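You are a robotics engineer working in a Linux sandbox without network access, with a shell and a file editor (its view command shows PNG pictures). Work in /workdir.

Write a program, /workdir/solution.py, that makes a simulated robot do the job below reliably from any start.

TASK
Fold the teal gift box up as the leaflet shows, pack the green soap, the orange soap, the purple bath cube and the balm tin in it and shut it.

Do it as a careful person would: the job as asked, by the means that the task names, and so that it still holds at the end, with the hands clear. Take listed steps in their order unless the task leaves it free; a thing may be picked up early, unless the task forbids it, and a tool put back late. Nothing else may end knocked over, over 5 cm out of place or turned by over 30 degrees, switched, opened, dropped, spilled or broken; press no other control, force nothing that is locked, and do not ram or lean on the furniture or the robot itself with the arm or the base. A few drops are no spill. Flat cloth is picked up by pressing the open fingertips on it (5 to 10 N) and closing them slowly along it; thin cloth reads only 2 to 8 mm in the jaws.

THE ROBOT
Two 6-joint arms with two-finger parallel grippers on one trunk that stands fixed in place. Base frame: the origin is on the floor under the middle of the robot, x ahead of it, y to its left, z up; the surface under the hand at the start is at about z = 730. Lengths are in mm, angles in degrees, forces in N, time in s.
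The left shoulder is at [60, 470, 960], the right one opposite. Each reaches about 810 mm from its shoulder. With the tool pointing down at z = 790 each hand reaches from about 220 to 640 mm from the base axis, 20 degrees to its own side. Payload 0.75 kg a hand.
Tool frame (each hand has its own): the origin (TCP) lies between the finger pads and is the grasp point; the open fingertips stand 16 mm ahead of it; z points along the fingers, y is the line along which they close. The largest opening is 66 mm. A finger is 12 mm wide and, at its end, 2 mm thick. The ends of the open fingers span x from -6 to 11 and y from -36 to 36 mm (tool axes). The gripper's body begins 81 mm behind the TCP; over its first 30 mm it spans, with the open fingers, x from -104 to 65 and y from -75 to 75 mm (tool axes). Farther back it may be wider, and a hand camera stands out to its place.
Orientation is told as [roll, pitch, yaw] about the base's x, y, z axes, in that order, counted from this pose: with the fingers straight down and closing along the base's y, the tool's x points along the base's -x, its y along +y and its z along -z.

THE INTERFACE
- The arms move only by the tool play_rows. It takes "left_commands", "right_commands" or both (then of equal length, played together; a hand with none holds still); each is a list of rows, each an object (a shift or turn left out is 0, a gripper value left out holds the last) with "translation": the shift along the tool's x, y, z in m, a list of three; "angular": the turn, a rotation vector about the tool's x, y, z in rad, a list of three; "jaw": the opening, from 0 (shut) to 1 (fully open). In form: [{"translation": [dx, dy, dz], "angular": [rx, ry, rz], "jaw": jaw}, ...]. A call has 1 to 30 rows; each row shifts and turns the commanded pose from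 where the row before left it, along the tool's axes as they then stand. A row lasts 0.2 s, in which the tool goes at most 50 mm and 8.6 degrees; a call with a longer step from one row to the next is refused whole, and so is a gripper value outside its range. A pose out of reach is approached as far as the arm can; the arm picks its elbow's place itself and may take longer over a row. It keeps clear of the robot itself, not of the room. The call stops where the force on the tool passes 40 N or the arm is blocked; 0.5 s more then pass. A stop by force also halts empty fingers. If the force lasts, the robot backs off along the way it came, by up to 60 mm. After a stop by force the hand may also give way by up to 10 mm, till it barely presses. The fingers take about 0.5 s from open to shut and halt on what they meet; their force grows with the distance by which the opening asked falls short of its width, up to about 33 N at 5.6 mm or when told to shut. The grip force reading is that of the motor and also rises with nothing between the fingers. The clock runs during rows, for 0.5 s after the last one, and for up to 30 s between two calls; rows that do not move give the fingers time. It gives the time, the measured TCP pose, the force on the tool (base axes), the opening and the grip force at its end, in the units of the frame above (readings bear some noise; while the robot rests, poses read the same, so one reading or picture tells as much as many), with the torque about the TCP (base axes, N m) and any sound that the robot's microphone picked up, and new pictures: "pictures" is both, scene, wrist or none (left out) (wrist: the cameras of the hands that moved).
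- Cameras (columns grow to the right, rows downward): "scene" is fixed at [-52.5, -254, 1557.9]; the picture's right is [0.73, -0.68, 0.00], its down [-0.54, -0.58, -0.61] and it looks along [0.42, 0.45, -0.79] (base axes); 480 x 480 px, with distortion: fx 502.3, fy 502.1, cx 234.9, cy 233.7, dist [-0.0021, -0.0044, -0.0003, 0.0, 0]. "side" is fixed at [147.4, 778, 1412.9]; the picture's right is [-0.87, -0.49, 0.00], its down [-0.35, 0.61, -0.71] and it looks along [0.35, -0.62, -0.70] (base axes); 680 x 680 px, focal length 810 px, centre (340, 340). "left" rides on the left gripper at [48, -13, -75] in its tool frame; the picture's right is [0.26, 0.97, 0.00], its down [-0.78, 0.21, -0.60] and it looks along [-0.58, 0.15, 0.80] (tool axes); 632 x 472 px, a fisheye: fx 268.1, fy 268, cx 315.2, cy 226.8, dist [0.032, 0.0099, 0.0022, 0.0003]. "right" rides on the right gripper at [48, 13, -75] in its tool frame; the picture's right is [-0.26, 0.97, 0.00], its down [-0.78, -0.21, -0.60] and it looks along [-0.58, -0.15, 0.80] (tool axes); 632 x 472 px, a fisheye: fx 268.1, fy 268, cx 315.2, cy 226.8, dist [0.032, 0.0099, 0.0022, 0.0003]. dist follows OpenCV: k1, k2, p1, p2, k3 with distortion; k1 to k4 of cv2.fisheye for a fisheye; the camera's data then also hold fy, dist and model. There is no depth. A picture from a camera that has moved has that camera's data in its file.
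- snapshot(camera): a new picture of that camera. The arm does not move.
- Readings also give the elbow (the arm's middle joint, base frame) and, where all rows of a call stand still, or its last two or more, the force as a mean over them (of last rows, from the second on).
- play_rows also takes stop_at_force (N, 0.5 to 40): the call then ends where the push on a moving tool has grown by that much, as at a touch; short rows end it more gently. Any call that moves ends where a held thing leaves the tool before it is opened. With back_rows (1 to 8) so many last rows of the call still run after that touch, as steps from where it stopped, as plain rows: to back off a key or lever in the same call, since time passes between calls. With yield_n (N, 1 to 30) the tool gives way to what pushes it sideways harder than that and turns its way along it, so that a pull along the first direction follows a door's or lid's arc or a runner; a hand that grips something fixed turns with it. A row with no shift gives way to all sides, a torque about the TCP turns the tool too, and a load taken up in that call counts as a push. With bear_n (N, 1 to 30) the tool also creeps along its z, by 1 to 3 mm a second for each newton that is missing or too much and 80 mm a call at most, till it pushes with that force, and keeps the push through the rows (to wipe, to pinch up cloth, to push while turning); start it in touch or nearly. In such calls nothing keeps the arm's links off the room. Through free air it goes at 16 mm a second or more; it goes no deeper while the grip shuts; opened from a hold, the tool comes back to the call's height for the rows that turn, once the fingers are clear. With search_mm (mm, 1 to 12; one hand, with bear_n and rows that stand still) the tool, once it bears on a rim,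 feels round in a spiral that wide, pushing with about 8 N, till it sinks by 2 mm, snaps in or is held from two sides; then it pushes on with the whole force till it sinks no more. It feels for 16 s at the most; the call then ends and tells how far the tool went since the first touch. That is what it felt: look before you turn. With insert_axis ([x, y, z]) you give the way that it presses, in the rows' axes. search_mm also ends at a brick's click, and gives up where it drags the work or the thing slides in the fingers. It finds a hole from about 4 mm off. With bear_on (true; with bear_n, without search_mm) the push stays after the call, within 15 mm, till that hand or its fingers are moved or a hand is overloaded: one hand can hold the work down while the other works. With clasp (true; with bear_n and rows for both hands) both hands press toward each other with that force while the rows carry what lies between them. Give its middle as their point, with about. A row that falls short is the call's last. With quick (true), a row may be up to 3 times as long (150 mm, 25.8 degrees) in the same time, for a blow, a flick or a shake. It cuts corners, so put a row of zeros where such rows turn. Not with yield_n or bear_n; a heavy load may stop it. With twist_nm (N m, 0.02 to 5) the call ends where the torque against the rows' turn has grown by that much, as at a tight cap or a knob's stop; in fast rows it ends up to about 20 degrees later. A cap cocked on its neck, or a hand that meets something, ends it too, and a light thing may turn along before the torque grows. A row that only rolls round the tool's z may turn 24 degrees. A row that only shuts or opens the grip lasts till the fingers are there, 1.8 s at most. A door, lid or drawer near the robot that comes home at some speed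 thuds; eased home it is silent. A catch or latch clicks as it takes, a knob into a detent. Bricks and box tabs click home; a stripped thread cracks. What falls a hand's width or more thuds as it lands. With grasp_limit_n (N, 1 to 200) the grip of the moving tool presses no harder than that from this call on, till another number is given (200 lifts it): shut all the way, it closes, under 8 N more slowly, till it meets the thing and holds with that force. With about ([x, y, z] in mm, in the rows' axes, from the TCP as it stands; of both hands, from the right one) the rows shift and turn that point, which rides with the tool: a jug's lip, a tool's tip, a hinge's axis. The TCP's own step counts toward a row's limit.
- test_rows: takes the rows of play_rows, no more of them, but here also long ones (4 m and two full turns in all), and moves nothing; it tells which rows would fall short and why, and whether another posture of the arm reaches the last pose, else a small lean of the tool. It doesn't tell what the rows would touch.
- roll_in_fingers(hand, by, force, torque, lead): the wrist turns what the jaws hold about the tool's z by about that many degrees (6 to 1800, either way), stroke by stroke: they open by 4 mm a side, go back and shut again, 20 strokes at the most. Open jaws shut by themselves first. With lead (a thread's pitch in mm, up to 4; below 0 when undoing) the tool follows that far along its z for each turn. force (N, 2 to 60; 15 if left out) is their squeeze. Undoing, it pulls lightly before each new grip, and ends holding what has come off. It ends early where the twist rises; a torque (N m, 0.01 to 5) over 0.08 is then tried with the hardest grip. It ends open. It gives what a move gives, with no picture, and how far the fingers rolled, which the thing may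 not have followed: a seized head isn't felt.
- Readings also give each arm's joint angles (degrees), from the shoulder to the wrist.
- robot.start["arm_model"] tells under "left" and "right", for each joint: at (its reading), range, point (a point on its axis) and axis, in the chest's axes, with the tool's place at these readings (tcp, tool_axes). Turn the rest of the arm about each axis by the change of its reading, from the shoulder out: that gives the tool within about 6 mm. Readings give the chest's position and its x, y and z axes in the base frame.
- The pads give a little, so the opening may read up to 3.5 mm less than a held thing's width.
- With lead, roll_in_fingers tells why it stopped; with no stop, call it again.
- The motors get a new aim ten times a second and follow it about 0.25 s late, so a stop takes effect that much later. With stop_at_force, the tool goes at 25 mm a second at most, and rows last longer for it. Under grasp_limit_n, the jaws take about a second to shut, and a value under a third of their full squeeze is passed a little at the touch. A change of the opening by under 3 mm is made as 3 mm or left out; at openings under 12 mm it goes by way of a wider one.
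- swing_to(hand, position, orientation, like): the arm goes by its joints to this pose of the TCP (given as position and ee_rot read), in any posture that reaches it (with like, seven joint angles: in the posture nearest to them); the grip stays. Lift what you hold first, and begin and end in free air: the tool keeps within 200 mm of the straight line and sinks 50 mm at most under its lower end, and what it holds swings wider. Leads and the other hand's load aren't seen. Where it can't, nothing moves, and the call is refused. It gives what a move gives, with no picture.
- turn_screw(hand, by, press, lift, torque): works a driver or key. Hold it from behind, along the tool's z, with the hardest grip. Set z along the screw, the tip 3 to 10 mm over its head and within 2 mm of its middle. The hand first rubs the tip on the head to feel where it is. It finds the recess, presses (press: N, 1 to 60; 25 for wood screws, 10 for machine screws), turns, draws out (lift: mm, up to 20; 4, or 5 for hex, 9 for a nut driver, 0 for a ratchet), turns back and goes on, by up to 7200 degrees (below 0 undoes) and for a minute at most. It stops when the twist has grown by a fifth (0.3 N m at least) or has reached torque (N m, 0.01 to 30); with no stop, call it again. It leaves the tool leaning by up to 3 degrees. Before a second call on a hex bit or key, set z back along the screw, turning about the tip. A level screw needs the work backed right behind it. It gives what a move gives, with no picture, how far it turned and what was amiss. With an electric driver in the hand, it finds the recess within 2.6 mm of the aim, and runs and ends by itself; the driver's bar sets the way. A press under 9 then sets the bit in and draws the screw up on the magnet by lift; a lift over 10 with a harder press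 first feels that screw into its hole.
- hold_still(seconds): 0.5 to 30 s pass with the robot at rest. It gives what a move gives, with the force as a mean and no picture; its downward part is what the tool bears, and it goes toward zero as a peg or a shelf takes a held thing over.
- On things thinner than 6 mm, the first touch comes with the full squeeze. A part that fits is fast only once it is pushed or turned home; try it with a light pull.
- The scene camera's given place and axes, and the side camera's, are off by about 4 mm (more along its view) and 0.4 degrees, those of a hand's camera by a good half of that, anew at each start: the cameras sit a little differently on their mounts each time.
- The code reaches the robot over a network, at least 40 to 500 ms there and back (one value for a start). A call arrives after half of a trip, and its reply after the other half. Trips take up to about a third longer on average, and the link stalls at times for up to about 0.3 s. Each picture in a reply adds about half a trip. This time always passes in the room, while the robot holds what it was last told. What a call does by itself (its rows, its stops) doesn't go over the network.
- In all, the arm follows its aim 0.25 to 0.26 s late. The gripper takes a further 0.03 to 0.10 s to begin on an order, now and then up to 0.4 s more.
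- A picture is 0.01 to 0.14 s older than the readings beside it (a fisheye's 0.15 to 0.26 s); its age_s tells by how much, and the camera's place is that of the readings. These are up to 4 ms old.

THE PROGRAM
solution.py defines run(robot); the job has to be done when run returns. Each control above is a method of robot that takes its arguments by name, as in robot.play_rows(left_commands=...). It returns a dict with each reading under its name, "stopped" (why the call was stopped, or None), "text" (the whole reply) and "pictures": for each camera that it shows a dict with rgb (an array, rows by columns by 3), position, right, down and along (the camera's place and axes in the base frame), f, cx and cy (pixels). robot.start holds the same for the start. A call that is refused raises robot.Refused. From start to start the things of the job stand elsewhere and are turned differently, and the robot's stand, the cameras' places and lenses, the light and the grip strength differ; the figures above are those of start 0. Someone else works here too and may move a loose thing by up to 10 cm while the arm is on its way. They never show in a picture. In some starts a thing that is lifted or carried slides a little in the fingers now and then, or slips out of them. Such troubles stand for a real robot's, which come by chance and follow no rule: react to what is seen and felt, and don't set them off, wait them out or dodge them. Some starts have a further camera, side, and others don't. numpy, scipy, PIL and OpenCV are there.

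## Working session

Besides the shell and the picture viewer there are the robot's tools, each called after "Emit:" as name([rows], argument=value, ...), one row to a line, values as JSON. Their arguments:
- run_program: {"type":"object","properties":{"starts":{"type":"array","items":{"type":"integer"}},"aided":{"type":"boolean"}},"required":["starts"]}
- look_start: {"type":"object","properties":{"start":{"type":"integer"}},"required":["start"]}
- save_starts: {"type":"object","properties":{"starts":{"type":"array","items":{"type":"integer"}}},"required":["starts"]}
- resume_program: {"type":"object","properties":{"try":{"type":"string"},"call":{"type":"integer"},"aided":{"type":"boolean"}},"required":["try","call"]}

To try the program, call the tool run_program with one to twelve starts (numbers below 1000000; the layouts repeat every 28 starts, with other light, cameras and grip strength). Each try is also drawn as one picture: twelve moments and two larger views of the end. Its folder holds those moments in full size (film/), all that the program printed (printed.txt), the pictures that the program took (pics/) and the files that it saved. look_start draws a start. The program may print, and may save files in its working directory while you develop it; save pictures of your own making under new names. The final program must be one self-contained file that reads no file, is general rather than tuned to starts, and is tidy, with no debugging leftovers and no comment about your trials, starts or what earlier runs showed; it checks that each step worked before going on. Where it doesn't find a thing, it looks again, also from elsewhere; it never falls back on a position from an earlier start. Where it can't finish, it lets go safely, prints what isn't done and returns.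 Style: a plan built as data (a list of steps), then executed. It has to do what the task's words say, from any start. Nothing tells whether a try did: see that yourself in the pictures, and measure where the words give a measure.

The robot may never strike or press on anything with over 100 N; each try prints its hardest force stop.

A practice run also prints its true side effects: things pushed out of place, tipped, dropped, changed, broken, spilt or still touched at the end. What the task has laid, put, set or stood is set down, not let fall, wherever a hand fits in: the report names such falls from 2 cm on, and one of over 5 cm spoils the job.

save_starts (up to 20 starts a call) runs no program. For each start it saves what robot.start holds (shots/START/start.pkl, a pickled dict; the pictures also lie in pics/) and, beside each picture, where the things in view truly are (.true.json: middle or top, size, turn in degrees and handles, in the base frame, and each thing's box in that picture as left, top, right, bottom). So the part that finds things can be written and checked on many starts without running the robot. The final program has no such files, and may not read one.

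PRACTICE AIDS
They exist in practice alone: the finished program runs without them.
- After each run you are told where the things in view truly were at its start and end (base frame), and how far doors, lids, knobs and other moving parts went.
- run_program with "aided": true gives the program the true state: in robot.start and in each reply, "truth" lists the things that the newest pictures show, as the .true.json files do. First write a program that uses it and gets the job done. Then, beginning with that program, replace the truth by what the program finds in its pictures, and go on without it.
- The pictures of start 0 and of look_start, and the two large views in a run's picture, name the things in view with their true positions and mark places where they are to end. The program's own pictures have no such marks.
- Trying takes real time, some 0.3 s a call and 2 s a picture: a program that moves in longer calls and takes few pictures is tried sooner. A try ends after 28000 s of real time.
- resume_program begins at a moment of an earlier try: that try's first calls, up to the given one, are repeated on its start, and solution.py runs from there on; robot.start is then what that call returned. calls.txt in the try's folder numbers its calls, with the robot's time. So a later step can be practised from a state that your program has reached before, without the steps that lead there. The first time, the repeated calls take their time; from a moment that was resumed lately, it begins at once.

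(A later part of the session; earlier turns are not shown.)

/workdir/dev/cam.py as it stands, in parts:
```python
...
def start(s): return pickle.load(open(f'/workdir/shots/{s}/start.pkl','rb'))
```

```bash
cd /workdir; sed -n 62,92p src/h_folding.py; echo ------; cat dev/lib.py; echo ------; cat dev/mock.py; echo -----; cat dev/cam.py; echo ----; cat dev/pr.sh; echo; cat dev/draw.py; echo ----; cat dev/sheet.py
```

```text
    width = gaps[-1]
    if overbend and contact[-1] > 0.72 * length:
        wedge = 90 - roll - np.degrees(np.arcsin(back * cos(roll) / length))
        widths = steps(width, back * sin(wedge) / sin(wedge + roll) + CARD, 4)
        width = widths[-1]
        world.expect(panel, spring_back(180 - wedge), 8)
        rig.follow(LEFT, [planted(w, roll) for w in widths], jaw=np.r_[widths[:-1], 0],
                   push=-12 * Z, finger=inner * width / 2, grasp_limit_n=20, hold=2)
        rig.wait(5)
    widths = steps(width, OPEN, 14)
    easing = [planted(w, roll - 10 * (k + 1) / len(widths), 6) for k, w in enumerate(widths)]
    rig.follow(LEFT, [planted(width, roll, 3), planted(width, roll, 5)] + easing, jaw=[None, None, *widths], grasp_limit_n=200)
    rig.release(LEFT, OPEN)
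    rig.move(LEFT, crease @ over(-back - 5, length + 20, flip, pitch, roll / 2, OPEN))


def bend(rig, panel, angle):
    """Pinches a raised panel and holds it overbent for a while."""
    world = rig.world
    flip, pitch = rig.easiest(LEFT, LEANS, lambda lean: [
        world.crease(panel) @ pose for pose in [over(30, 5, *lean)] +
        [turn(X, a) @ over(0, 32, *lean) for a in np.linspace(0, angle - 90, 6)]])
    before = world.angle(panel)
    grip, crease = pinch(rig, panel, flip, pitch), world.crease(panel)
    world.loosen(7, 2.5)
    world.expect(panel, max(before, spring_back(angle)), 10)
    rig.follow(LEFT, [crease @ turn(X, a) @ grip for a in steps(0, angle - 90, 5)], push=-2 * Z, hold=1)
    rig.wait(5)
    rig.follow(LEFT, [crease @ turn(X, a) @ grip for a in steps(angle - 90, 2, 8)])
    rig.release(LEFT, 24 if angle > 130 else OPEN)
    rig.withdraw(LEFT)
------
"""dev loader: the src modules in one namespace, plus logging, truth and resume"""
import glob, pickle, os, sys, time
for _f in sorted(glob.glob('/workdir/src/[a-y]_*.py')): exec(compile(open(_f).read(),_f,'exec'),globals())
np.set_printoptions(precision=1,suppress=True,linewidth=200)
SHORT={n:''.join(w[0] for w in n.split()) for n in NAMES}; SHORT.update({'lid':'lid','lid flap':'flap'})
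def rel(g,T,F=None):
    M=inverse(g.world.box() if F is None else F)@T
    return f"{M[:3,3]} {Rotation.from_matrix(M[:3,:3]@DOWN[:3,:3].T).as_euler('xyz',degrees=True)}"
class Dev(Rig):
    inject=True; loud=False; offset=None
    def truth_pose(s): c,yaw,_=s.true['box']; return vec(c[0],c[1],yaw)
    def __init__(s,robot,state=None):
        if state:
            s.__dict__.update(pickle.load(open(state,'rb'))); s.robot=robot; s.reply=robot.start; s.seen=[]; s.log=[]; print('resumed',s.calls)
            for a in s.arms.values():
                if not hasattr(a,'leads'): a.leads,a.trim,a.finger=LEADS.copy(),np.zeros(6),0.
            return
        s.calls=0; s.true={}; s.seen=[]; s.log=[]; s.fresh={}
        Rig.__init__(s,robot); s.take(robot.start)
    def take(s,l):
        s.fresh={}
        for t in l.get('truth') or []:
            if t['name']=='teal gift box': s.fresh['box']=(t['centre'],t['yaw'],t['tilt'])
            elif 'now' in t: s.fresh[t['name'][14:]]=t['now']
            elif 'centre' in t: s.fresh[t['name']]=(t['centre'],t['yaw'],t['tilt'])
        s.true.update(s.fresh)
    def angles(s): return ' '.join(f'{SHORT[n]}={s.true[n]:.0f}' if n in s.fresh else f'({SHORT[n]}={s.true[n]:.0f})' for n in NAMES if abs(s.true.get(n,0))>.6)+(" box %d %d %d y%d t%d"%(*s.true['box'][0],*s.true['box'][1:]))
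    def call(s,tool,**k):
        l=Rig.call(s,tool,**k); s.calls+=1
        if l.get('pictures'): s.take(l)
        if tool!='snapshot':
            for h,a in s.arms.items():
                if h+'_commands' in k or tool=='hold_still': s.log.append(dict(call=s.calls,hand=h,q=a.q.copy(),aim=a.aim.copy(),cmd=a.chain.solve(a.command,a.q)[0],way=a.way.copy(),F=a.force,M=vec(*l.get(h+'_torque',(0,0,0))),mean=l.get(h+'_mean force'),tag=getattr(s,'tag','')))
        odd={k:v for k,v in l.items() if 'reach' in k or 'short' in k or 'sound' in k or 'heard' in k}
        if l.get('stopped') or odd: print('!!',s.calls,l['stopped'],odd)
        return l
    def say(s,tag,hand='left',F=None,cam='side'):
        if cam: s.call('snapshot',camera=cam if cam in s.robot.start['pictures'] or cam!='side' else 'side')
        a=s.arms[hand]; R=(s.world.box() if F is None else F)[:3,:3]
        print(f"{s.calls} t{s.reply['time']:.0f} {tag}: {rel(s,s.tip(hand),F)} err{(s.tip(hand)-s.goal(hand))[:3,3]@R} F{(a.force@R).round(0)} w{a.width} g{a.grip} | {s.angles()}")
    def look(s,hand):
        arm=s.arms[hand]; pic=s.picture(hand); data=s.shot
        s.seen.append(dict(call=s.calls,hand=hand,q=arm.q.copy(),mount=arm.mount,data=data,x=s.world.x.copy(),cov=s.world.cov.copy(),true=dict(s.true),fresh=dict(s.fresh),width=arm.width))
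        if s.inject:
            for n in NAMES:
                if n in s.fresh: s.world.expect(n,s.fresh[n],.2)
            if 'box' in s.fresh and s.offset is not None:
                d=s.truth_pose()+s.offset-s.world.x[:3]; d[2]=wrap(d[2])
                if norm(d[:2])>5 or abs(d[2])>2: s.world.x[:3]+=d; s.world.loosen(3,1.5)
        n=s.world.observe(hand,arm.q,arm.mount,pic); s.seen[-1]['post']=s.world.x.copy()
        if n>60 and 'box' in s.fresh:
            d=s.world.x[:3]-s.truth_pose(); d[2]=wrap(d[2]); s.offset=d if s.offset is None else .5*(d+s.offset)
        if s.loud or n<25: print('  look',s.calls,hand,n,s.world.x[:3],s.true.get('box'))
        return n
    def save(s,tag):
        pickle.dump({k:v for k,v in s.__dict__.items() if k not in('robot','reply','seen','log','shot')},open(f'state_{tag}.pkl','wb')); print('## saved',tag,'call',s.calls)
    def dump(s): pickle.dump((s.world.chains,s.seen),open('seen.pkl','wb')); pickle.dump((s.world.chains,s.log),open('log.pkl','wb'))
    def place_from_truth(s):
        c,yaw,_=s.true['box']; s.world.x[:3]=c[0],c[1],yaw
def state(run,tag): return glob.glob(f'/workdir/runs/{run}*/state_{tag}.pkl')[0]
------
"""kinematic stand-in for crash tests: python3 dev/mock.py START"""
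import sys,os,runpy,json; sys.path.insert(0,'/workdir/dev')
import lib
from lib import *
from cam import start, truth
class Mock:
    class Refused(Exception): pass
    def __init__(s,n):
        s.start=start(n); s.start['truth']=list(truth(n).values()); s.t=0
        s.arm={h:Arm(h,s.start) for h in HANDS}; s.T={h:a.reading@inverse(TIP) for h,a in s.arm.items()}; s.q={h:a.q for h,a in s.arm.items()}; s.w={h:66. for h in HANDS}
    def reply(s):
        l={'stopped':None,'time':s.t,'text':'','pictures':{}}
        for h in HANDS:
            T=s.T[h]; q=np.zeros(7); q[JOINTS]=s.q[h]
            l.update({h+'_position':T[:3,3],h+'_ee_rot':Rotation.from_matrix(T[:3,:3]@DOWN[:3,:3]).as_euler('xyz',degrees=True),h+'_joint angles':q,h+'_width':s.w[h],h+'_grip_force':0,h+'_torque':[0,0,0],h+'_contact_force':[0,0,0]})
        return l
    def play_rows(s,**k):
        for h in HANDS:
            rows=k.get(h+'_commands') or []; assert len(rows)<=30
            for r in rows:
                t=np.array(r.get('translation',(0,0,0)))*1000; a=np.degrees(r.get('angular',(0,0,0))); assert norm(t)<=50 and norm(a)<=8.6
                s.T[h]=s.T[h]@shift(*t)@turn(a); s.q[h],e=s.arm[h].chain.solve(s.T[h]@TIP,s.q[h]); s.t+=.2
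                if 'jaw' in r: s.w[h]=r['jaw']*66
        s.t+=.6; return s.reply()
    def hold_still(s,seconds): return s.reply()
    def snapshot(s,camera):
        d=dict(s.start['pictures'][camera])
        if camera in HANDS:
            C=s.T[camera]@TIP@s.arm[camera].given_mount; d.update(position=C[:3,3],right=C[:3,0],down=C[:3,1],along=C[:3,2])
        return {'pictures':{camera:d}}
if __name__=='__main__':
    sys.argv[2:]=[os.path.abspath(x) for x in sys.argv[2:]]; os.makedirs('/tmp/mock',exist_ok=True); os.chdir('/tmp/mock')
    time.sleep=lambda t:0; lib.World.observe=lambda *a,**k:100
    if len(sys.argv)>2:
        d=pickle.load(open(sys.argv[2],'rb')); m=Mock(int(sys.argv[1]))
        for h,a in d['arms'].items(): m.T[h]=a.command@inverse(TIP); m.q[h]=a.q
        m.start={**m.start,**m.reply(),'pictures':m.start['pictures']}
    else: m=Mock(int(sys.argv[1]))
    runpy.run_path('/workdir/solution.py')['run'](m)
-----
import numpy as np, cv2, json, glob, pickle
def project(c,P):
    P=np.asarray(P,float)
    A=np.array([c['right'],c['down'],c['along']],float)
    q=(P-np.asarray(c['position'],float))@A.T
    x,y,z=q[...,0],q[...,1],q[...,2]
    d=c.get('dist'); fy=c.get('fy',c['f'])
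    if c.get('model')=='fisheye':
        r=np.hypot(x,y)+1e-9; t=np.arctan2(r,z); t2=t*t
        k=t*(1+t2*(d[0]+t2*(d[1]+t2*(d[2]+t2*d[3]))))/r
        u,v=x*k,y*k
    else:
        u,v=x/z,y/z
        if d is not None:
            r2=u*u+v*v; k=1+r2*(d[0]+r2*(d[1]+r2*d[4]))
            u,v=u*k+2*d[2]*u*v+d[3]*(r2+2*u*u), v*k+d[2]*(r2+2*v*v)+2*d[3]*u*v
    return np.stack([c['f']*u+c['cx'],fy*v+c['cy']],-1)
def truth(s):
    th={}
    for f in glob.glob(f'/workdir/shots/{s}/pics/*.true.json'):
        for t in json.load(open(f))['things']: th[t['name']]=t
    return th
def start(s): return pickle.load(open(f'/workdir/shots/{s}/start.pkl','rb'))
----
#!/bin/bash
sed -E 's/\(?(rs|ls)=89\)? //g; s/\(?(rfe|lfe|fw|wt|iw)=(89|90)\)? //g; s/\(?(rbe|lbe)=8[4-9]\)? //g; s/; the commanded pose is now the measured one//; s/\(the readings are from after the stop\)//; s/  +/ /g; s/\[ /[/g' runs/$1*/printed.txt | cut -c1-230

from lib import *
def overlay(w,hand,q,mount,pic,text='',size=(530,396)):
    im=cv2.resize(np.ascontiguousarray(pic.rgb[...,::-1]).astype(np.uint8),None,fx=2,fy=2,interpolation=cv2.INTER_CUBIC); cam=w.tip(hand,q)@mount
    k,px,n,free=w.outline(pic,cam); kk=w.match(pic,cam,3)[0]
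    for i,p,f in zip(k,px,free): cv2.circle(im,tuple((p*2+.5).round().astype(int).tolist()),3,((0,255,0) if f else (0,255,255)) if i in kk else (0,0,255),-1)
    im=cv2.resize(np.ascontiguousarray(im[::-1,::-1]),size,interpolation=cv2.INTER_AREA); cv2.putText(im,text,(4,18),0,.55,(255,0,255),2); return im
def sheet(out,cols=3,name='/tmp/m0.png'):
    out=list(out)
    while len(out)%cols: out.append(out[0]*0)
    cv2.imwrite(name,np.vstack([np.hstack(out[i:i+cols]) for i in range(0,len(out),cols)]))
----
import sys,glob,cv2,numpy as np,json
sys.path.insert(0,'/workdir/dev')
from cam import project
# sheet.py run cam first last [cols] [x y z half]
run=sorted(glob.glob(f'/workdir/runs/{sys.argv[1]}*'))[-1]; cams=sys.argv[2].split(','); a,b=int(sys.argv[3]),int(sys.argv[4]); cols=int(sys.argv[5]) if len(sys.argv)>5 else 4
W=1600//cols; out=[]
for f in sorted(glob.glob(run+'/pics/*.png')):
    n,c=f.split('/')[-1][:-4].split('_')
    if c not in cams or not a<=int(n)<=b: continue
    im=cv2.imread(f)
    if c in('left','right'): im=im[::-1,::-1][:,40:-40]
    elif len(sys.argv)>6:
        cd=json.load(open(f[:-4]+'.json')); P=np.array(sys.argv[6:9],float); u=project(cd,P); r=int(float(sys.argv[9])*cd['f']/np.linalg.norm(P-cd['position']))
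        im=cv2.getRectSubPix(im,(2*r,int(1.6*r)),(float(u[0]),float(u[1])))
    im=cv2.resize(im,(W,int(W*.8)),interpolation=cv2.INTER_CUBIC if im.shape[1]<W else cv2.INTER_AREA); cv2.putText(im,n,(4,18),0,.6,(0,0,255),2); out.append(im)
while len(out)%cols: out.append(out[0]*0)
cv2.imwrite('/tmp/m0.png',np.vstack([np.hstack(out[i:i+cols]) for i in range(0,len(out),cols)])); print(run,len(out))
```

```bash
cd /workdir; cat dev/hull.py; echo -----; cat dev/t4.py; echo ----; cat dev/t5.py; ls runs | tail -5; ls runs/040*; tail -30 runs/040*/calls.txt
```

```text
from skills2 import *
def parts(hand,w):
    sy=-1 if hand=='left' else 1
    B=dict(rail=((-36,28),(-77,77),(92,128)),block=((-124,-36),(-25,25),(110,160)),stalk=((20,63),(sy*13-16,sy*13+16),(82,112)),body=((-33,33),(-33,33),(128,240)))
    for s in(1,-1):
        for h0,h1 in((0,6),(6,14),(14,24),(24,36),(36,50),(50,66),(66,92)):
            h=min((h0+h1)/2,66); B[f'f{s}_{h0}']=((-4.8-.35*h,4.8+.21*h),tuple(sorted((s*w/2,s*(w/2+2.7+.4*h)))),(h0,h1))
    return B
def cloud(hand,w,fingers=True):
    P=[];N=[]
    for n,b in parts(hand,w).items():
        if n[0]=='f' and not fingers: continue
        g=np.stack(np.meshgrid(*[np.linspace(a,c,int((c-a)/6)+2) for a,c in b],indexing='ij'),-1); m=np.ones(g.shape[:3],bool); m[1:-1,1:-1,1:-1]=0
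        P.append(g[m]*(1,1,-1)); N+=[n]*m.sum()
    return np.vstack(P),np.array(N)
def hands(TL,wl,TR,wr):
    P,N=cloud('left',wl); P=apply(inverse(TR)@TL,P)*(1,1,-1); best=(1e9,)
    for n,b in parts('right',wr).items():
        b=np.array(b,float); d=np.maximum(b[:,0]-P,P-b[:,1]); d=norm(np.maximum(d,0))+np.minimum(d.max(1),0); best=min(best,(round(d.min()),str(N[d.argmin()]),n))
    return best
def angles_of(**k): 
    inv={v:n for n,v in SHORT.items()}; a=np.zeros(14)
    for s,v in k.items(): a[INDEX[inv[s]]-1]=v
    return a
def card(hand,T,w,angles,skip=(),hmin=14):
    P,N=cloud(hand,w); k=-P[:,2]>=hmin; P=apply(T,P[k]); N=N[k]; res=[(round(P[:,2].min()),str(N[P[:,2].argmin()]),'table')]
    for i,M in enumerate(placed_panels(np.eye(4),angles)):
        if SHORT[NAMES[i]] in skip: continue
        Q=apply(inverse(M),P); o=np.maximum((Q[:,:2]@BOUNDS[i,:,:2].T+BOUNDS[i,:,2]).max(1),0); d=np.hypot(o,Q[:,2]); res.append((round(d.min()),str(N[d.argmin()]),SHORT[NAMES[i]]))
    return sorted(res)[:3]
-----
import sys; sys.path.insert(0,'/workdir/dev')
from lib import *
rng=np.random.default_rng(0); bad=0;n=0;t0=time.time()
for r in sys.argv[1:]:
    ch,seen=pickle.load(open(glob.glob(f'runs/{r}*/seen.pkl')[0],'rb')); last=None
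    for s in seen:
        tr=s['true']; ch_=[p for p in NAMES[1:] if last is not None and abs(tr.get(p,0)-last.get(p,0))>8]; last=tr
        if 'post' not in s or tr['box'][2]>1: continue
        w=World(ch); w.looks=dict.fromkeys(HANDS,5); w.x=s['post'].copy(); w.cov=s['cov'].copy()
        for p in NAMES[1:]: w.expect(p,tr.get(p,0),1.5)
        for p in ch_: w.expect(p,tr[p]+rng.normal()*15,25)
        w.cov[:3,:]=0;w.cov[:,:3]=0; w.loosen(8,3); w.x[:3]+=rng.normal(size=3)*(8,8,3)
        pic=Picture(s['data']); pic.hide_fingers(s['mount'],s['width']); sh=w.observe(s['hand'],s['q'],s['mount'],pic); n+=1
        d=w.x[:3]-s['post'][:3]; e=[(SHORT[p],round(tr[p]),round(w.angle(p)),round(w.spread(p),1)) for p in ch_]
        b=sh<.5 or norm(d[:2])>3 or abs(d[2])>1.5 or any(abs(a-b)>4 for _,a,b,_ in e); bad+=b
        if b or ch_: print(r,s['call'],s['hand'][0],'BAD' if b else '',round(sh,2),d,np.sqrt(np.diag(w.cov))[:3],[(a,b,c,float(d)) for a,b,c,d in e])
print(bad,n,(time.time()-t0)/n)
----
import sys; sys.path.insert(0,'/workdir/dev')
from draw import *
from cam import start,truth
out=[]
for s in range(28):
    d=start(s); t=truth(s); V={c:(lambda p:(p,p.pose))(Picture(d['pictures'][c])) for c in d['pictures']}; line_=f'{s}'
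    for cams in(('scene','side','left','right'),('scene','left','right'),('scene',)):
        views=[V[c] for c in cams]; t0=time.time(); sc,x=find_blank(views); b=t['teal gift box']; e=x-(*b['centre'][:2],b['yaw']); line_+=f" | {sc:.2f} {norm(e[:2]):.0f} {wrap(e[2]):.0f};"
        P=[]
        for it in ITEMS:
            sc,p=find_item(views,it); P.append(p); er=norm(p-t[it]['centre'][:2]); line_+=f" {sc:.2f}"+(f'!{er:.0f}' if er>25 else '')
        if len(cams)==3:
            c=map_clearance(views,shift(*x[:2]),P); im=np.dstack([from_above(V['scene'],V['scene'][0].rgb[...,k],TABLE) for k in(2,1,0)]).astype(np.uint8); im[c<0]=im[c<0]//2+np.uint8((0,0,127)); im=np.ascontiguousarray(im[::-1,::-1]); cv2.putText(im,str(s),(2,14),0,.5,(255,0,255),2); out.append(im)
    print(line_)
sheet(out,5)
036_start19
037_start19
038_start19
039_start19
040_start19
calls.txt
film
film.png
log.pkl
pics
printed.txt
seen.pkl
solution.py
state_c557.pkl
state_c570.pkl
state_c588.pkl
state_c603.pkl
state_c619.pkl
state_l.pkl
state_m.pkl
646 1000.1 s play_rows
647 1001.2 s play_rows
648 1001.3 s snapshot
649 1002.6 s play_rows
650 1003.0 s snapshot
651 1009.2 s play_rows
652 1010.3 s play_rows
653 1010.4 s snapshot
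654 1015.8 s play_rows
655 1015.9 s snapshot
656 1017.8 s play_rows
657 1017.9 s snapshot
658 1021.1 s play_rows
659 1021.2 s snapshot
660 1022.9 s play_rows
661 1023.0 s snapshot
662 1024.6 s play_rows
663 1024.7 s snapshot
664 1027.0 s play_rows
665 1027.1 s snapshot
666 1028.3 s play_rows
667 1029.3 s play_rows
668 1029.4 s snapshot
669 1031.5 s play_rows
670 1031.7 s snapshot
671 1033.0 s play_rows
672 1034.4 s play_rows
673 1034.6 s snapshot
674 1055.3 s hold_still
675 1055.4 s snapshot
```

```bash
cd /workdir; cat dev/skills2.py | head -150; echo ------; cat dev/skills3.py | head -200
```

```text
from skills1 import *
def rolled(g,s,roll,lx):
    def N(u,z,w=0,r=roll,l=lx): return front(g,s,u-w*np.cos(np.radians(r)),z-w*np.sin(np.radians(r)),r,l,w)
    def O(u,z,w=0,r=roll,l=lx): return front(g,s,u,z,r,l,w)
    return N,O
def curl(g,psi=145,s=0,depth=22):
    w=g.world; F=w.crease('front wall'); a=w.angle("front wall"); a0=a; th=sum(w.angle(p) for p in('front wall','wall top','inner wall'))
    def point(p,r): a=np.interp(p,(105,psi-10),(a0,2)); return polar(53.9,a)+polar(4.9,a+8)+polar(r,p)
    P=lambda p,d=depth:w.crease('front wall')@over(s,*point(p,53-d)[1:],max(p,70)-90,flip)
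    flip=pick_flip(g,L,F,lambda f:[over(s,50,40,t,f) for t in(-20,0,25,55)])
    g.travel(L,P(th,-20),jaw=44,height=TABLE+120); g.look(L); g.settle(L,lambda:P(th),within=2,looks=0)
    g.stay(L,jaw=0,hold=0); g.say('pinched',L,F)
    g.follow(L,[P(p) for p in steps(th,psi,5)],push=(0,0,-1),hold=1); pause(g,5); g.say("bent",L,F)
    g.follow(L,[P(p) for p in steps(psi,110,6)]); g.stay(L,jaw=22,hold=0); g.move(L,P(110,-25)); g.move(L,shift(z=30)@P(100,-30),jaw=OPEN)
    refresh(g,L,['front wall','wall top','inner wall'],F)
def roll_front(g,s=-25,roll=44,lx=4,wd=50,up=77):
    w=g.world; Fy=w.box()[:3,1]; N,O=rolled(g,s,roll,lx); a0=w.angle('front wall'); rad=np.radians
    apex=lambda a:(-58*np.cos(rad(a)),58*np.sin(rad(a)))
    u0,z0=apex(a0); z0=max(z0-12,8)
    g.travel(R,N(-110,70),jaw=OPEN,height=TABLE+110); g.look(R); g.stay(R,jaw=0,hold=0)
    g.move(R,N(-100,25)); g.settle(R,lambda:N(u0-22,z0),within=2,looks=0); g.say('before',R)
    A=steps(a0,up-5,4); ws=[float(np.clip((a-38)*1.6,0,wd)) for a in A]; ws=[x if x>12 else 0 for x in ws]
    g.move(R,N(u0-4,z0),step=6)
    g.follow(R,[N(apex(a)[0]-1,max(z0,apex(a)[1]-10),x) for a,x in zip(A,ws)],jaw=ws,push=Fy); g.say('pushed',R)
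    g.follow(R,[N(u,z,wd) for u,z in((-19,52),(-19,60),(-19,68),(-14,75),(-6,80),(3,83))],jaw=wd,hold=1); g.say('apex',R)
    uo=lambda z,a:-z/np.tan(rad(a))-.75
    g.move(R,O(uo(46,up),46,wd),step=5,push=Fy,hold=1); g.say('over',R)
    def pose(phi):
        a=np.interp(phi,(-60,-10),(86,up)); rho=np.interp(phi,(-70,-30,0,30),(31,32,35,42)); r=np.interp(phi,(-70,-30,0),(20,34,roll)); l=np.interp(phi,(-70,0),(-20,lx))
        un,zn=vec(*apex(a))+(rho*np.cos(rad(phi))-2*np.sin(rad(phi)),rho*np.sin(rad(phi))+2*np.cos(rad(phi)))
        zo=25
        for _ in range(4): x=(un-uo(zo,a))/np.cos(rad(r)); zo=zn-x*np.sin(rad(r))
        return O(uo(zo,a),zo,x,r,l),x
    for p0,p1 in((30,5),(5,-20),(-20,-45),(-45,-68)):
        P,ws=zip(*[pose(p) for p in steps(p0,p1,5)]); g.follow(R,P,jaw=list(ws),push=-2*Z,hold=1); g.say(f'down{p1}',R)
    g.save('h')
def park(g,h=R): g.travel(h,tool(330,-170,900,0) if h==R else tool(330,380,900,0),jaw=OPEN,height=TABLE+130)
def bend(g,panel,to=147,s=0,flip=None,h=L,wait=5,depth=21):
    w=g.world; th=w.angle(panel); Ln=LENGTH[panel]
    ye=Ln*np.cos(np.radians(th)); ze=Ln*np.sin(np.radians(th)); z0=max(3,ze-depth)
    yi=z0/np.tan(np.radians(th)); lo,hi=min(yi,ye)-7,max(yi,ye)+7; op=max(hi-lo,24); mid=(lo+hi)/2
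    depth=ze-z0; tilt=to-90
    if flip is None: flip=pick_flip(g,h,w.crease(panel),lambda f:[turn(X,a)@over(s,0,35,0,f) for a in(0,tilt/2,tilt)])
    g.travel(h,w.crease(panel)@over(s,mid,ze+25,0,flip),jaw=op); g.look(h)
    ok=g.settle(h,lambda:w.crease(panel)@over(s,mid,z0,0,flip),within=2)
    F=w.crease(panel); path=[];jaws=[]
    for a in steps(th,85,6):
        e=polar(Ln,a); gap=depth/np.tan(np.radians(a))
        path.append(F@over(s,e[1]-gap/2,e[2]-depth,0,flip)); jaws.append(max(0,gap-3))
    g.follow(h,[F@over(s,(ye+yi)/2,z0,0,flip)],jaw=max(0,ye-yi-3),hold=1,grasp_limit_n=200)
    P=over(s,0,Ln-depth,0,flip)
    g.follow(h,path+[F@P]*2,jaw=jaws+[0,0])
    g.follow(h,[F@turn(X,a)@P for a in steps(0,tilt,5)],push=(0,0,-2),hold=1); pause(g,wait); g.say('bent',h,F)
    g.follow(h,[F@turn(X,a)@P for a in steps(tilt,3,8)]); g.stay(h,jaw=24,hold=0)
    g.move(h,shift(z=70)@g.goal(h),jaw=OPEN); refresh(g,h,[panel],F)
def lock_front(g,s=-25,pull=65):
    w=g.world; N,O=rolled(g,s,20,-20)
    g.stay(R,jaw=0,hold=2); let_go(g,L,120); g.say('left gone',R)
    B=w.box(); T=g.goal(R); g.move(R,shift(*(-pull*B[:3,1]))@T,step=8,push=-2*Z,hold=1); w.x[:2]-=pull*B[:2,1]; g.say('pulled',R)
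    for r in(12,3):
        g.move(R,O(-.75,24,6,r,-20),swing=3,push=-3*Z,hold=2); g.say(f'roll {r}',R)
    pause(g,3); g.say('held',R); g.save('i')
------
from hull import *
sin=lambda a:np.sin(np.radians(a)); cos=lambda a:np.cos(np.radians(a))
def click(g):
    w=g.world
    g.stay(R,jaw=12,hold=1); g.move(R,turn(w.box()[:3,1],-11,g.goal(R)[:3,3])@g.goal(R),swing=3); g.stay(R,jaw=0,hold=4,grasp_limit_n=5,push=-1*Z); g.say('eased',R)
    P=tool(72,-56,54,90,8,18)@shift(0,-34,0); w.loosen(4,2)
    g.travel(L,w.box()@shift(10,30,40)@P,jaw=OPEN,height=TABLE+150); g.look(L); print(w.x[:3]); g.settle(L,lambda:w.box()@shift(z=12)@P,within=1.3,looks=0); g.say('above')
    for f in(8,14,20,25):
        g.move(L,w.box()@P,push=-f*Z,finger=34,hold=4); heard=g.reply.get('heard'); g.say(f'press {f}')
        if heard: break
    g.stay(R,jaw=24,hold=1,grasp_limit_n=200)
    g.move(L,shift(z=5)@g.tip(L),step=3); g.move(L,shift(0,40,50)@g.goal(L)); g.move(R,shift(0,-10,70)@g.goal(R)); g.say('away',R)
def fold(g,panel,A,s=0,press=13,h=L,wait=5,trace=True,rmax=50):
    pitch=13 if panel.startswith('right') else 0
    w=g.world; th=w.angle(panel); Ln=LENGTH[panel]; crease=lambda:w.crease(panel)
    ye=Ln*cos(min(th,90)); ze=Ln*sin(th); flat=ze<2
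    D=min(OPEN-ye-(4.5 if flat else 6),10 if flat else 44 if A>165 else 30); op=D+ye+(4.5 if flat else 6)
    tilt=-1.5 if flat else min(2.5,-1.5+(ze-2)*.6)
    rs=np.arange(15,rmax+.1,1.); roll=rs[np.abs(90+rs+np.degrees(np.arcsin(np.minimum(1,D*cos(rs)/Ln)))-A).argmin()]
    e=max(ze-op*sin(tilt),1); slides=(e+D*sin(roll))/Ln>.72
    if not slides or A<120: roll=rmax
    flip=pick_flip(g,h,crease(),lambda f:[inner_at(s,-D,0,op,a,f,pitch) for a in(0,roll/2,roll)]); sg=1 if flip else -1
    g.travel(h,crease()@inner_at(s,-D,ze+25,op,tilt,flip,pitch),jaw=op,height=TABLE+70); g.look(h)
    ok=g.settle(h,lambda:crease()@inner_at(s,-D,6,op,tilt,flip,pitch),within=1.3); F=crease()
    P=lambda wd,r:F@inner_at(s,-D,.75,wd,r,flip,pitch)
    pu=dict(push=(0,0,-14 if flat else -press),finger=0 if flat else sg*op/2)
    g.move(h,P(op,tilt),step=2,hold=1,**pu)
    gap=lambda r:max(np.sqrt(max(Ln**2-(e+D*sin(r))**2,0))+D*cos(r),D/cos(roll)+5)
    if flat: g.stay(h,jaw=ye+D-4,hold=0,grasp_limit_n=18,**pu); g.say('squeezed',h,F,None)
    rs=[tilt]+list(steps(tilt,roll,4)); ws=[gap(r) for r in rs]
    g.follow(h,[P(x,r) for x,r in zip(ws,rs)],jaw=[x-(12 if ze<15 else 3) for x in ws],push=(0,0,-15 if flat else -press),finger=sg*ws[-1]/2,grasp_limit_n=8); g.say(f'rolled {roll} D{D:.0f} want w{ws[-1]:.0f}',h,F)
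    x=ws[-1]
    if slides and A>120:
        a=90+roll+np.degrees(np.arcsin(min(1,D*cos(roll)/Ln))); end=D*sin(180-a)/sin(180-a+roll)+1.5; ws=list(steps(x,end,4)); x=end
        g.follow(h,[P(x,roll) for x in ws],jaw=ws[:-1]+[0],push=(0,0,-12),finger=sg*end/2,grasp_limit_n=20,hold=2); g.say(f'closed want a{a:.0f} w{end:.0f}',h,F); pause(g,wait)
    ws=list(steps(x,OPEN,14))
    g.follow(h,[F@shift(z=z)@inner_at(s,-D,.75,x,roll,flip,pitch) for z in(2,4)]+[F@shift(z=5)@inner_at(s,-D,.75,x,roll-10*k/len(ws),flip,pitch) for k,x in enumerate(ws,1)],jaw=[None,None]+ws,grasp_limit_n=200)
    g.release(h,OPEN)
    g.move(h,F@inner_at(s,-D-5,Ln+20,OPEN,roll/2,flip,pitch)); refresh(g,h,[panel],F); g.save(f'c{g.calls}')

def raise_back(g,to=89,sx=1):
    w=g.world; a0=w.angle('back wall')
    P=lambda a,out=0:w.box()@turn(X,a,vec(0,59.6,0))@tool(sx*87.3,183,30,90,0,42+a/9)@shift(z=-out)
    g.travel(L,P(a0,50),jaw=40,height=TABLE+110); g.look(L); g.settle(L,lambda:P(a0,22),within=2,looks=0); g.move(L,P(a0),step=8,hold=1)
    g.stay(L,jaw=0,hold=3,grasp_limit_n=12); g.say('pinched')
    for b0,b1 in((a0,35),(35,to)): g.follow(L,[P(a) for a in steps(b0,b1,5)],hold=1); g.say(f'back {b1}')
    pause(g,4); rest=.57*to-2
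    g.follow(L,[P(a) for a in steps(to,rest,6)]); g.stay(L,jaw=26,hold=1,grasp_limit_n=200); g.release(L,26); g.move(L,P(rest,55)); g.say('let go')
def behind(g,ab,r=85,off=2,ly=None,s=0):
    p=vec(s,59.6,0)+polar(53.9,min(ab,90))+polar(r,ab)+polar(off,ab-90)
    return g.world.box()@tool(*p,90,0,np.interp(ab,(45,90,135,180),(55,48,30,8)) if ly is None else ly)

def straddle(g,th,dirn,wd,s=48,G=45,yaw=0,off=.75):
    """rear finger's inner tip corner on the lid, G from its end"""
    p=vec(s,59.6,53.9)+polar(111.7-G,90+th)+polar(off,th)
    return shift(*p)@turn(X,th+dirn-90)@shift(0,-wd/2,0)@turn(Z,yaw)@DOWN
def span(phi,G=45,r=27):
    x,y=G+r*cos(phi)+.75*sin(phi),r*sin(phi)-.75*cos(phi)+.75; return np.degrees(np.arctan2(y,x)),np.hypot(x,y)
def shut(g,s=48,yaw=0,PHI=112):
    w=g.world; a=w.angle('back wall'); B=w.box()
    def push(ab,r,off):
        p=vec(s,59.6,0)+polar(53.9,min(ab,90))+polar(r,ab)+polar(off,ab-90)
        return B@tool(*p,yaw,0,np.interp(ab,(45,90,140),(50,50,44)))
    g.travel(L,shift(0,35,0)@push(a,105,25),jaw=0,height=TABLE+220); g.move(L,push(a,105,25)); g.say('behind')
    g.follow(L,[push(x,np.interp(x,(50,80,140),(105,90,67)),np.interp(x,(40,90,140),(14,3,1))) for x in [a]+list(steps(a,140,5))],hold=1); g.say('140')
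    S=lambda th,d,x:B@straddle(g,th,d,x,s,yaw=yaw)
    ws=[14,28,42,56,66]; g.follow(L,[S(50,-4,x) for x in ws],jaw=ws,hold=1); g.say('open')
    D=[(d,66) for d in(2,8,14)]+[span(p) for p in steps(50,PHI,8)]
    g.follow(L,[S(50,d,x) for d,x in D],jaw=[x for d,x in D],hold=1); g.say('folded')
    d,x=D[-1]
    for t0,t1 in((50,62),(62,71)): g.follow(L,[S(t,d,x) for t in steps(t0,t1,3)],hold=1); g.say(f'in {t1}')
    g.follow(L,[S(71,d-6,x+10)]+[S(71,e,x+12) for e in steps(d-6,-4,6)],jaw=x+12,hold=1); g.say('rolled back'); x+=12
    g.move(R,shift(z=6)@g.goal(R),step=3); g.move(R,shift(0,-40,40)@g.goal(R)); g.say('holder gone')
    g.follow(L,[S(t,-4,x) for t in steps(71,91,4)],hold=2); g.say('shut')
    g.move(L,shift(z=5)@g.goal(L),step=2); g.move(L,shift(0,60,90)@g.goal(L)); g.say('away'); pause(g,20); g.say('later')
```

```bash
cd /workdir; cat runs/040*/solution.py; echo -----; cat runs/039*/solution.py; python3 - <<'E'
import pickle
d=pickle.load(open('shots/3/start.pkl','rb'))
print([k for k in d]); print(d['text'][:1500]); print({k:(v if k!='rgb' else v.shape) for k,v in d['pictures']['left'].items()})
E
cat shots/3/pics/000_scene.true.json | head -c 2500
```

```text
import sys; sys.path.insert(0,'/workdir/dev')
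from skills3 import *
def run(robot):
    g=Dev(robot,state('039','c527')); w=g.world
    try:
        slide(g,(410,185),press=9)
        for p,A,r,goal in(('left lid wing',159,48,86.5),('lid flap',110,48,45)):
            for k in range(4):
                fold(g,p,A,rmax=r if w.angle(p)<35 else 36)
                if w.angle(p)>goal: break
        slide(g,(340,205),press=9); g.save('l')
        g.move(L,shift(0,120,0)@g.goal(L))
        hold(g,R,tool(-70,-56,54.5,167,3,-47),press=10)
        raise_back(g); w.expect('back wall',45,6); w.expect('lid',1,1); g.move(L,shift(-60,0,30)@g.goal(L),jaw=OPEN); g.look(L); a=w.angle('back wall'); print('bw',a); g.save('m')
        shut(g,s=58)
    finally: g.dump()
-----
import sys; sys.path.insert(0,'/workdir/dev')
from skills3 import *
def run(robot):
    g=Dev(robot,state('034','j')); w=g.world
    try:
        for p,A,r,goal in(('right lid wing',161,46,86.5),('left lid wing',159,48,86.5),('lid flap',110,48,48)):
            for k in range(4):
                fold(g,p,A,rmax=r if w.angle(p)<35 else 36)
                if w.angle(p)>goal: break
        slide(g,(340,205),press=9); g.save('l')
        g.move(L,shift(0,120,0)@g.goal(L))
        hold(g,R,tool(-70,-56,54.5,180,3,-47),press=10)
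        raise_back(g); w.expect('back wall',33,5); w.expect('lid',1,1); g.move(L,shift(-60,0,30)@g.goal(L),jaw=OPEN); g.look(L); a=w.angle('back wall'); print('bw',a); g.save('m')
        shut(g,s=58)
    finally: g.dump()
['stopped', 'text', 'time', 'left_position', 'left_ee_rot', 'left_contact_force', 'left_torque', 'left_width', 'left_grip_force', 'left_joint angles', 'left_elbow', 'right_position', 'right_ee_rot', 'right_contact_force', 'right_torque', 'right_width', 'right_grip_force', 'right_joint angles', 'right_elbow', 'chest position', 'chest axes', 'pictures', 'arm_model']
time: 0.0
left_position: [326.7, 137.2, 1059.0]
left_ee_rot: [0.6, 0.5, 0.0]
left_contact_force: [-0.6, -0.7, -0.1]
left_torque: [0.04, 0.0, 0.01]
left_width: 66.0
left_grip_force: 0.1
left_joint angles: [51.3, 13.9, 0.0, 71.9, 0.0, 95.0, 51.2]
left_elbow: [141.0, 368.9, 1236.9]
right_position: [335.9, -111.4, 1043.3]
right_ee_rot: [-0.5, 0.5, 0.1]
right_contact_force: [0.8, -0.3, -0.4]
right_torque: [-0.02, 0.04, 0.01]
right_width: 66.0
right_grip_force: 0.1
right_joint angles: [52.4, 19.3, 0.0, 66.9, 0.1, 94.5, 52.2]
right_elbow: [155.0, -346.9, 1223.0]
chest position: [0.0, 0.1, 960.1]
chest axes: [[1.0, 0.0, 0.0], [0.0, 1.0, 0.0], [0.0, 0.0, 1.0]]
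{'position': array([ 278.6,  123. , 1134.2]), 'right': array([-0.2539,  0.9672,  0.0122]), 'down': array([0.7816, 0.1977, 0.5915]), 'along': array([ 0.5697,  0.1597, -0.8062]), 'f': 268.1, 'cx': 315.2, 'cy': 226.8, 'fy': 268.0, 'dist': array([0.032 , 0.0099, 0.0022, 0.0003]), 'model': 'fisheye', 'age_s': 0.235, 'rgb': (472, 632, 3)}
{"time_s": 0.0, "things": [{"name": "teal gift box", "centre": [521.0, 242.0, 731.0], "size": [182.0, 119.0, 2.0], "yaw": -36.0, "tilt": 0, "foot_top_z": [730.0, 732.0], "box": [200, 255, 284, 335]}, {"name": "green soap", "centre": [391.0, -132.0, 747.0], "size": [50.0, 33.0, 18.0], "yaw": 86.0, "tilt": 0, "foot_top_z": [738.0, 756.0], "box": [326, 187, 343, 205]}, {"name": "teal gift box inside", "top": [522.0, 243.0, 732.0], "size": [156.0, 86.0], "yaw": -36.0}, {"name": "orange soap", "centre": [486.0, -58.0, 747.0], "size": [50.0, 33.0, 18.0], "yaw": 79.0, "tilt": 0, "foot_top_z": [738.0, 756.0], "box": [284, 195, 303, 215]}, {"name": "purple bath cube", "centre": [403.0, -47.0, 747.0], "size": [36.0, 36.0, 19.0], "yaw": 88.0, "tilt": 0, "foot_top_z": [738.0, 757.0], "box": [314, 208, 331, 225]}, {"name": "balm tin", "centre": [475.0, -143.0, 747.0], "size": [37.0, 37.0, 18.0], "yaw": 82.0, "tilt": 0, "foot_top_z": [738.0, 756.0], "box": [300, 179, 313, 192]}, {"name": "bamboo soap board", "centre": [439.0, -95.0, 734.0], "size": [170.0, 170.0, 8.0], "yaw": 82.0, "tilt": 0, "foot_top_z": [730.0, 738.0], "box": [272, 175, 353, 237]}, {"name": "teal gift box inner wall", "centre": [435.0, 125.0, 731.0], "handles": [[424.0, 110.0, 731.0]], "moves": "turns", "axis": [-0.81, 0.59, 0.0], "pivot": [451.0, 146.0, 731.0], "now": 0.0, "shut_open": [90.0, 0.0], "box": [262, 238, 321, 297]}, {"name": "teal gift box left front ear", "centre": [375.0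, 242.0, 731.0], "handles": [[370.0, 217.0, 731.0]], "moves": "turns", "axis": [-0.81, 0.59, 0.0], "pivot": [392.0, 266.0, 731.0], "now": -0.0, "shut_open": [90.0, 0.0], "box": [284, 299, 316, 328]}, {"name": "teal gift box wall top", "centre": [453.0, 148.0, 731.0], "moves": "turns", "axis": [-0.81, 0.59, 0.0], "pivot": [454.0, 150.0, 731.0], "now": 0.0, "shut_open": [90.0, 0.0], "box": [261, 245, 304, 298]}, {"name": "teal gift box front wall", "centre": [470.0, 172.0, 731.0], "moves": "turns", "axis": [-0.81, 0.59, 0.0], "pivot": [486.0, 194.0, 731.0], "now": -0.0, "shut_open": [90.0, 0.0], "box": [242, 245, 303, 310]}, {"name": "teal gift box left side", "centre": [426.0, 312.0, 731.0], "moves": "turns", "axis": [0.59, 0.81, 0.0], "pivot": [448.0, 296.0, 731.0], "now": -0.0, "shut_open": [90.0, 0.0], "box": [241, 310, 297, 354]}, {"name": "teal gift box right front ear", "centre": [565.0, 103.0, 731.0], "handles": [[548.0, 87.0, 731.0]], "moves": "turns", "axis": [-0.81, 0.59, 0.0], "pivot": [583.0, 126.0, 731.0], "
```

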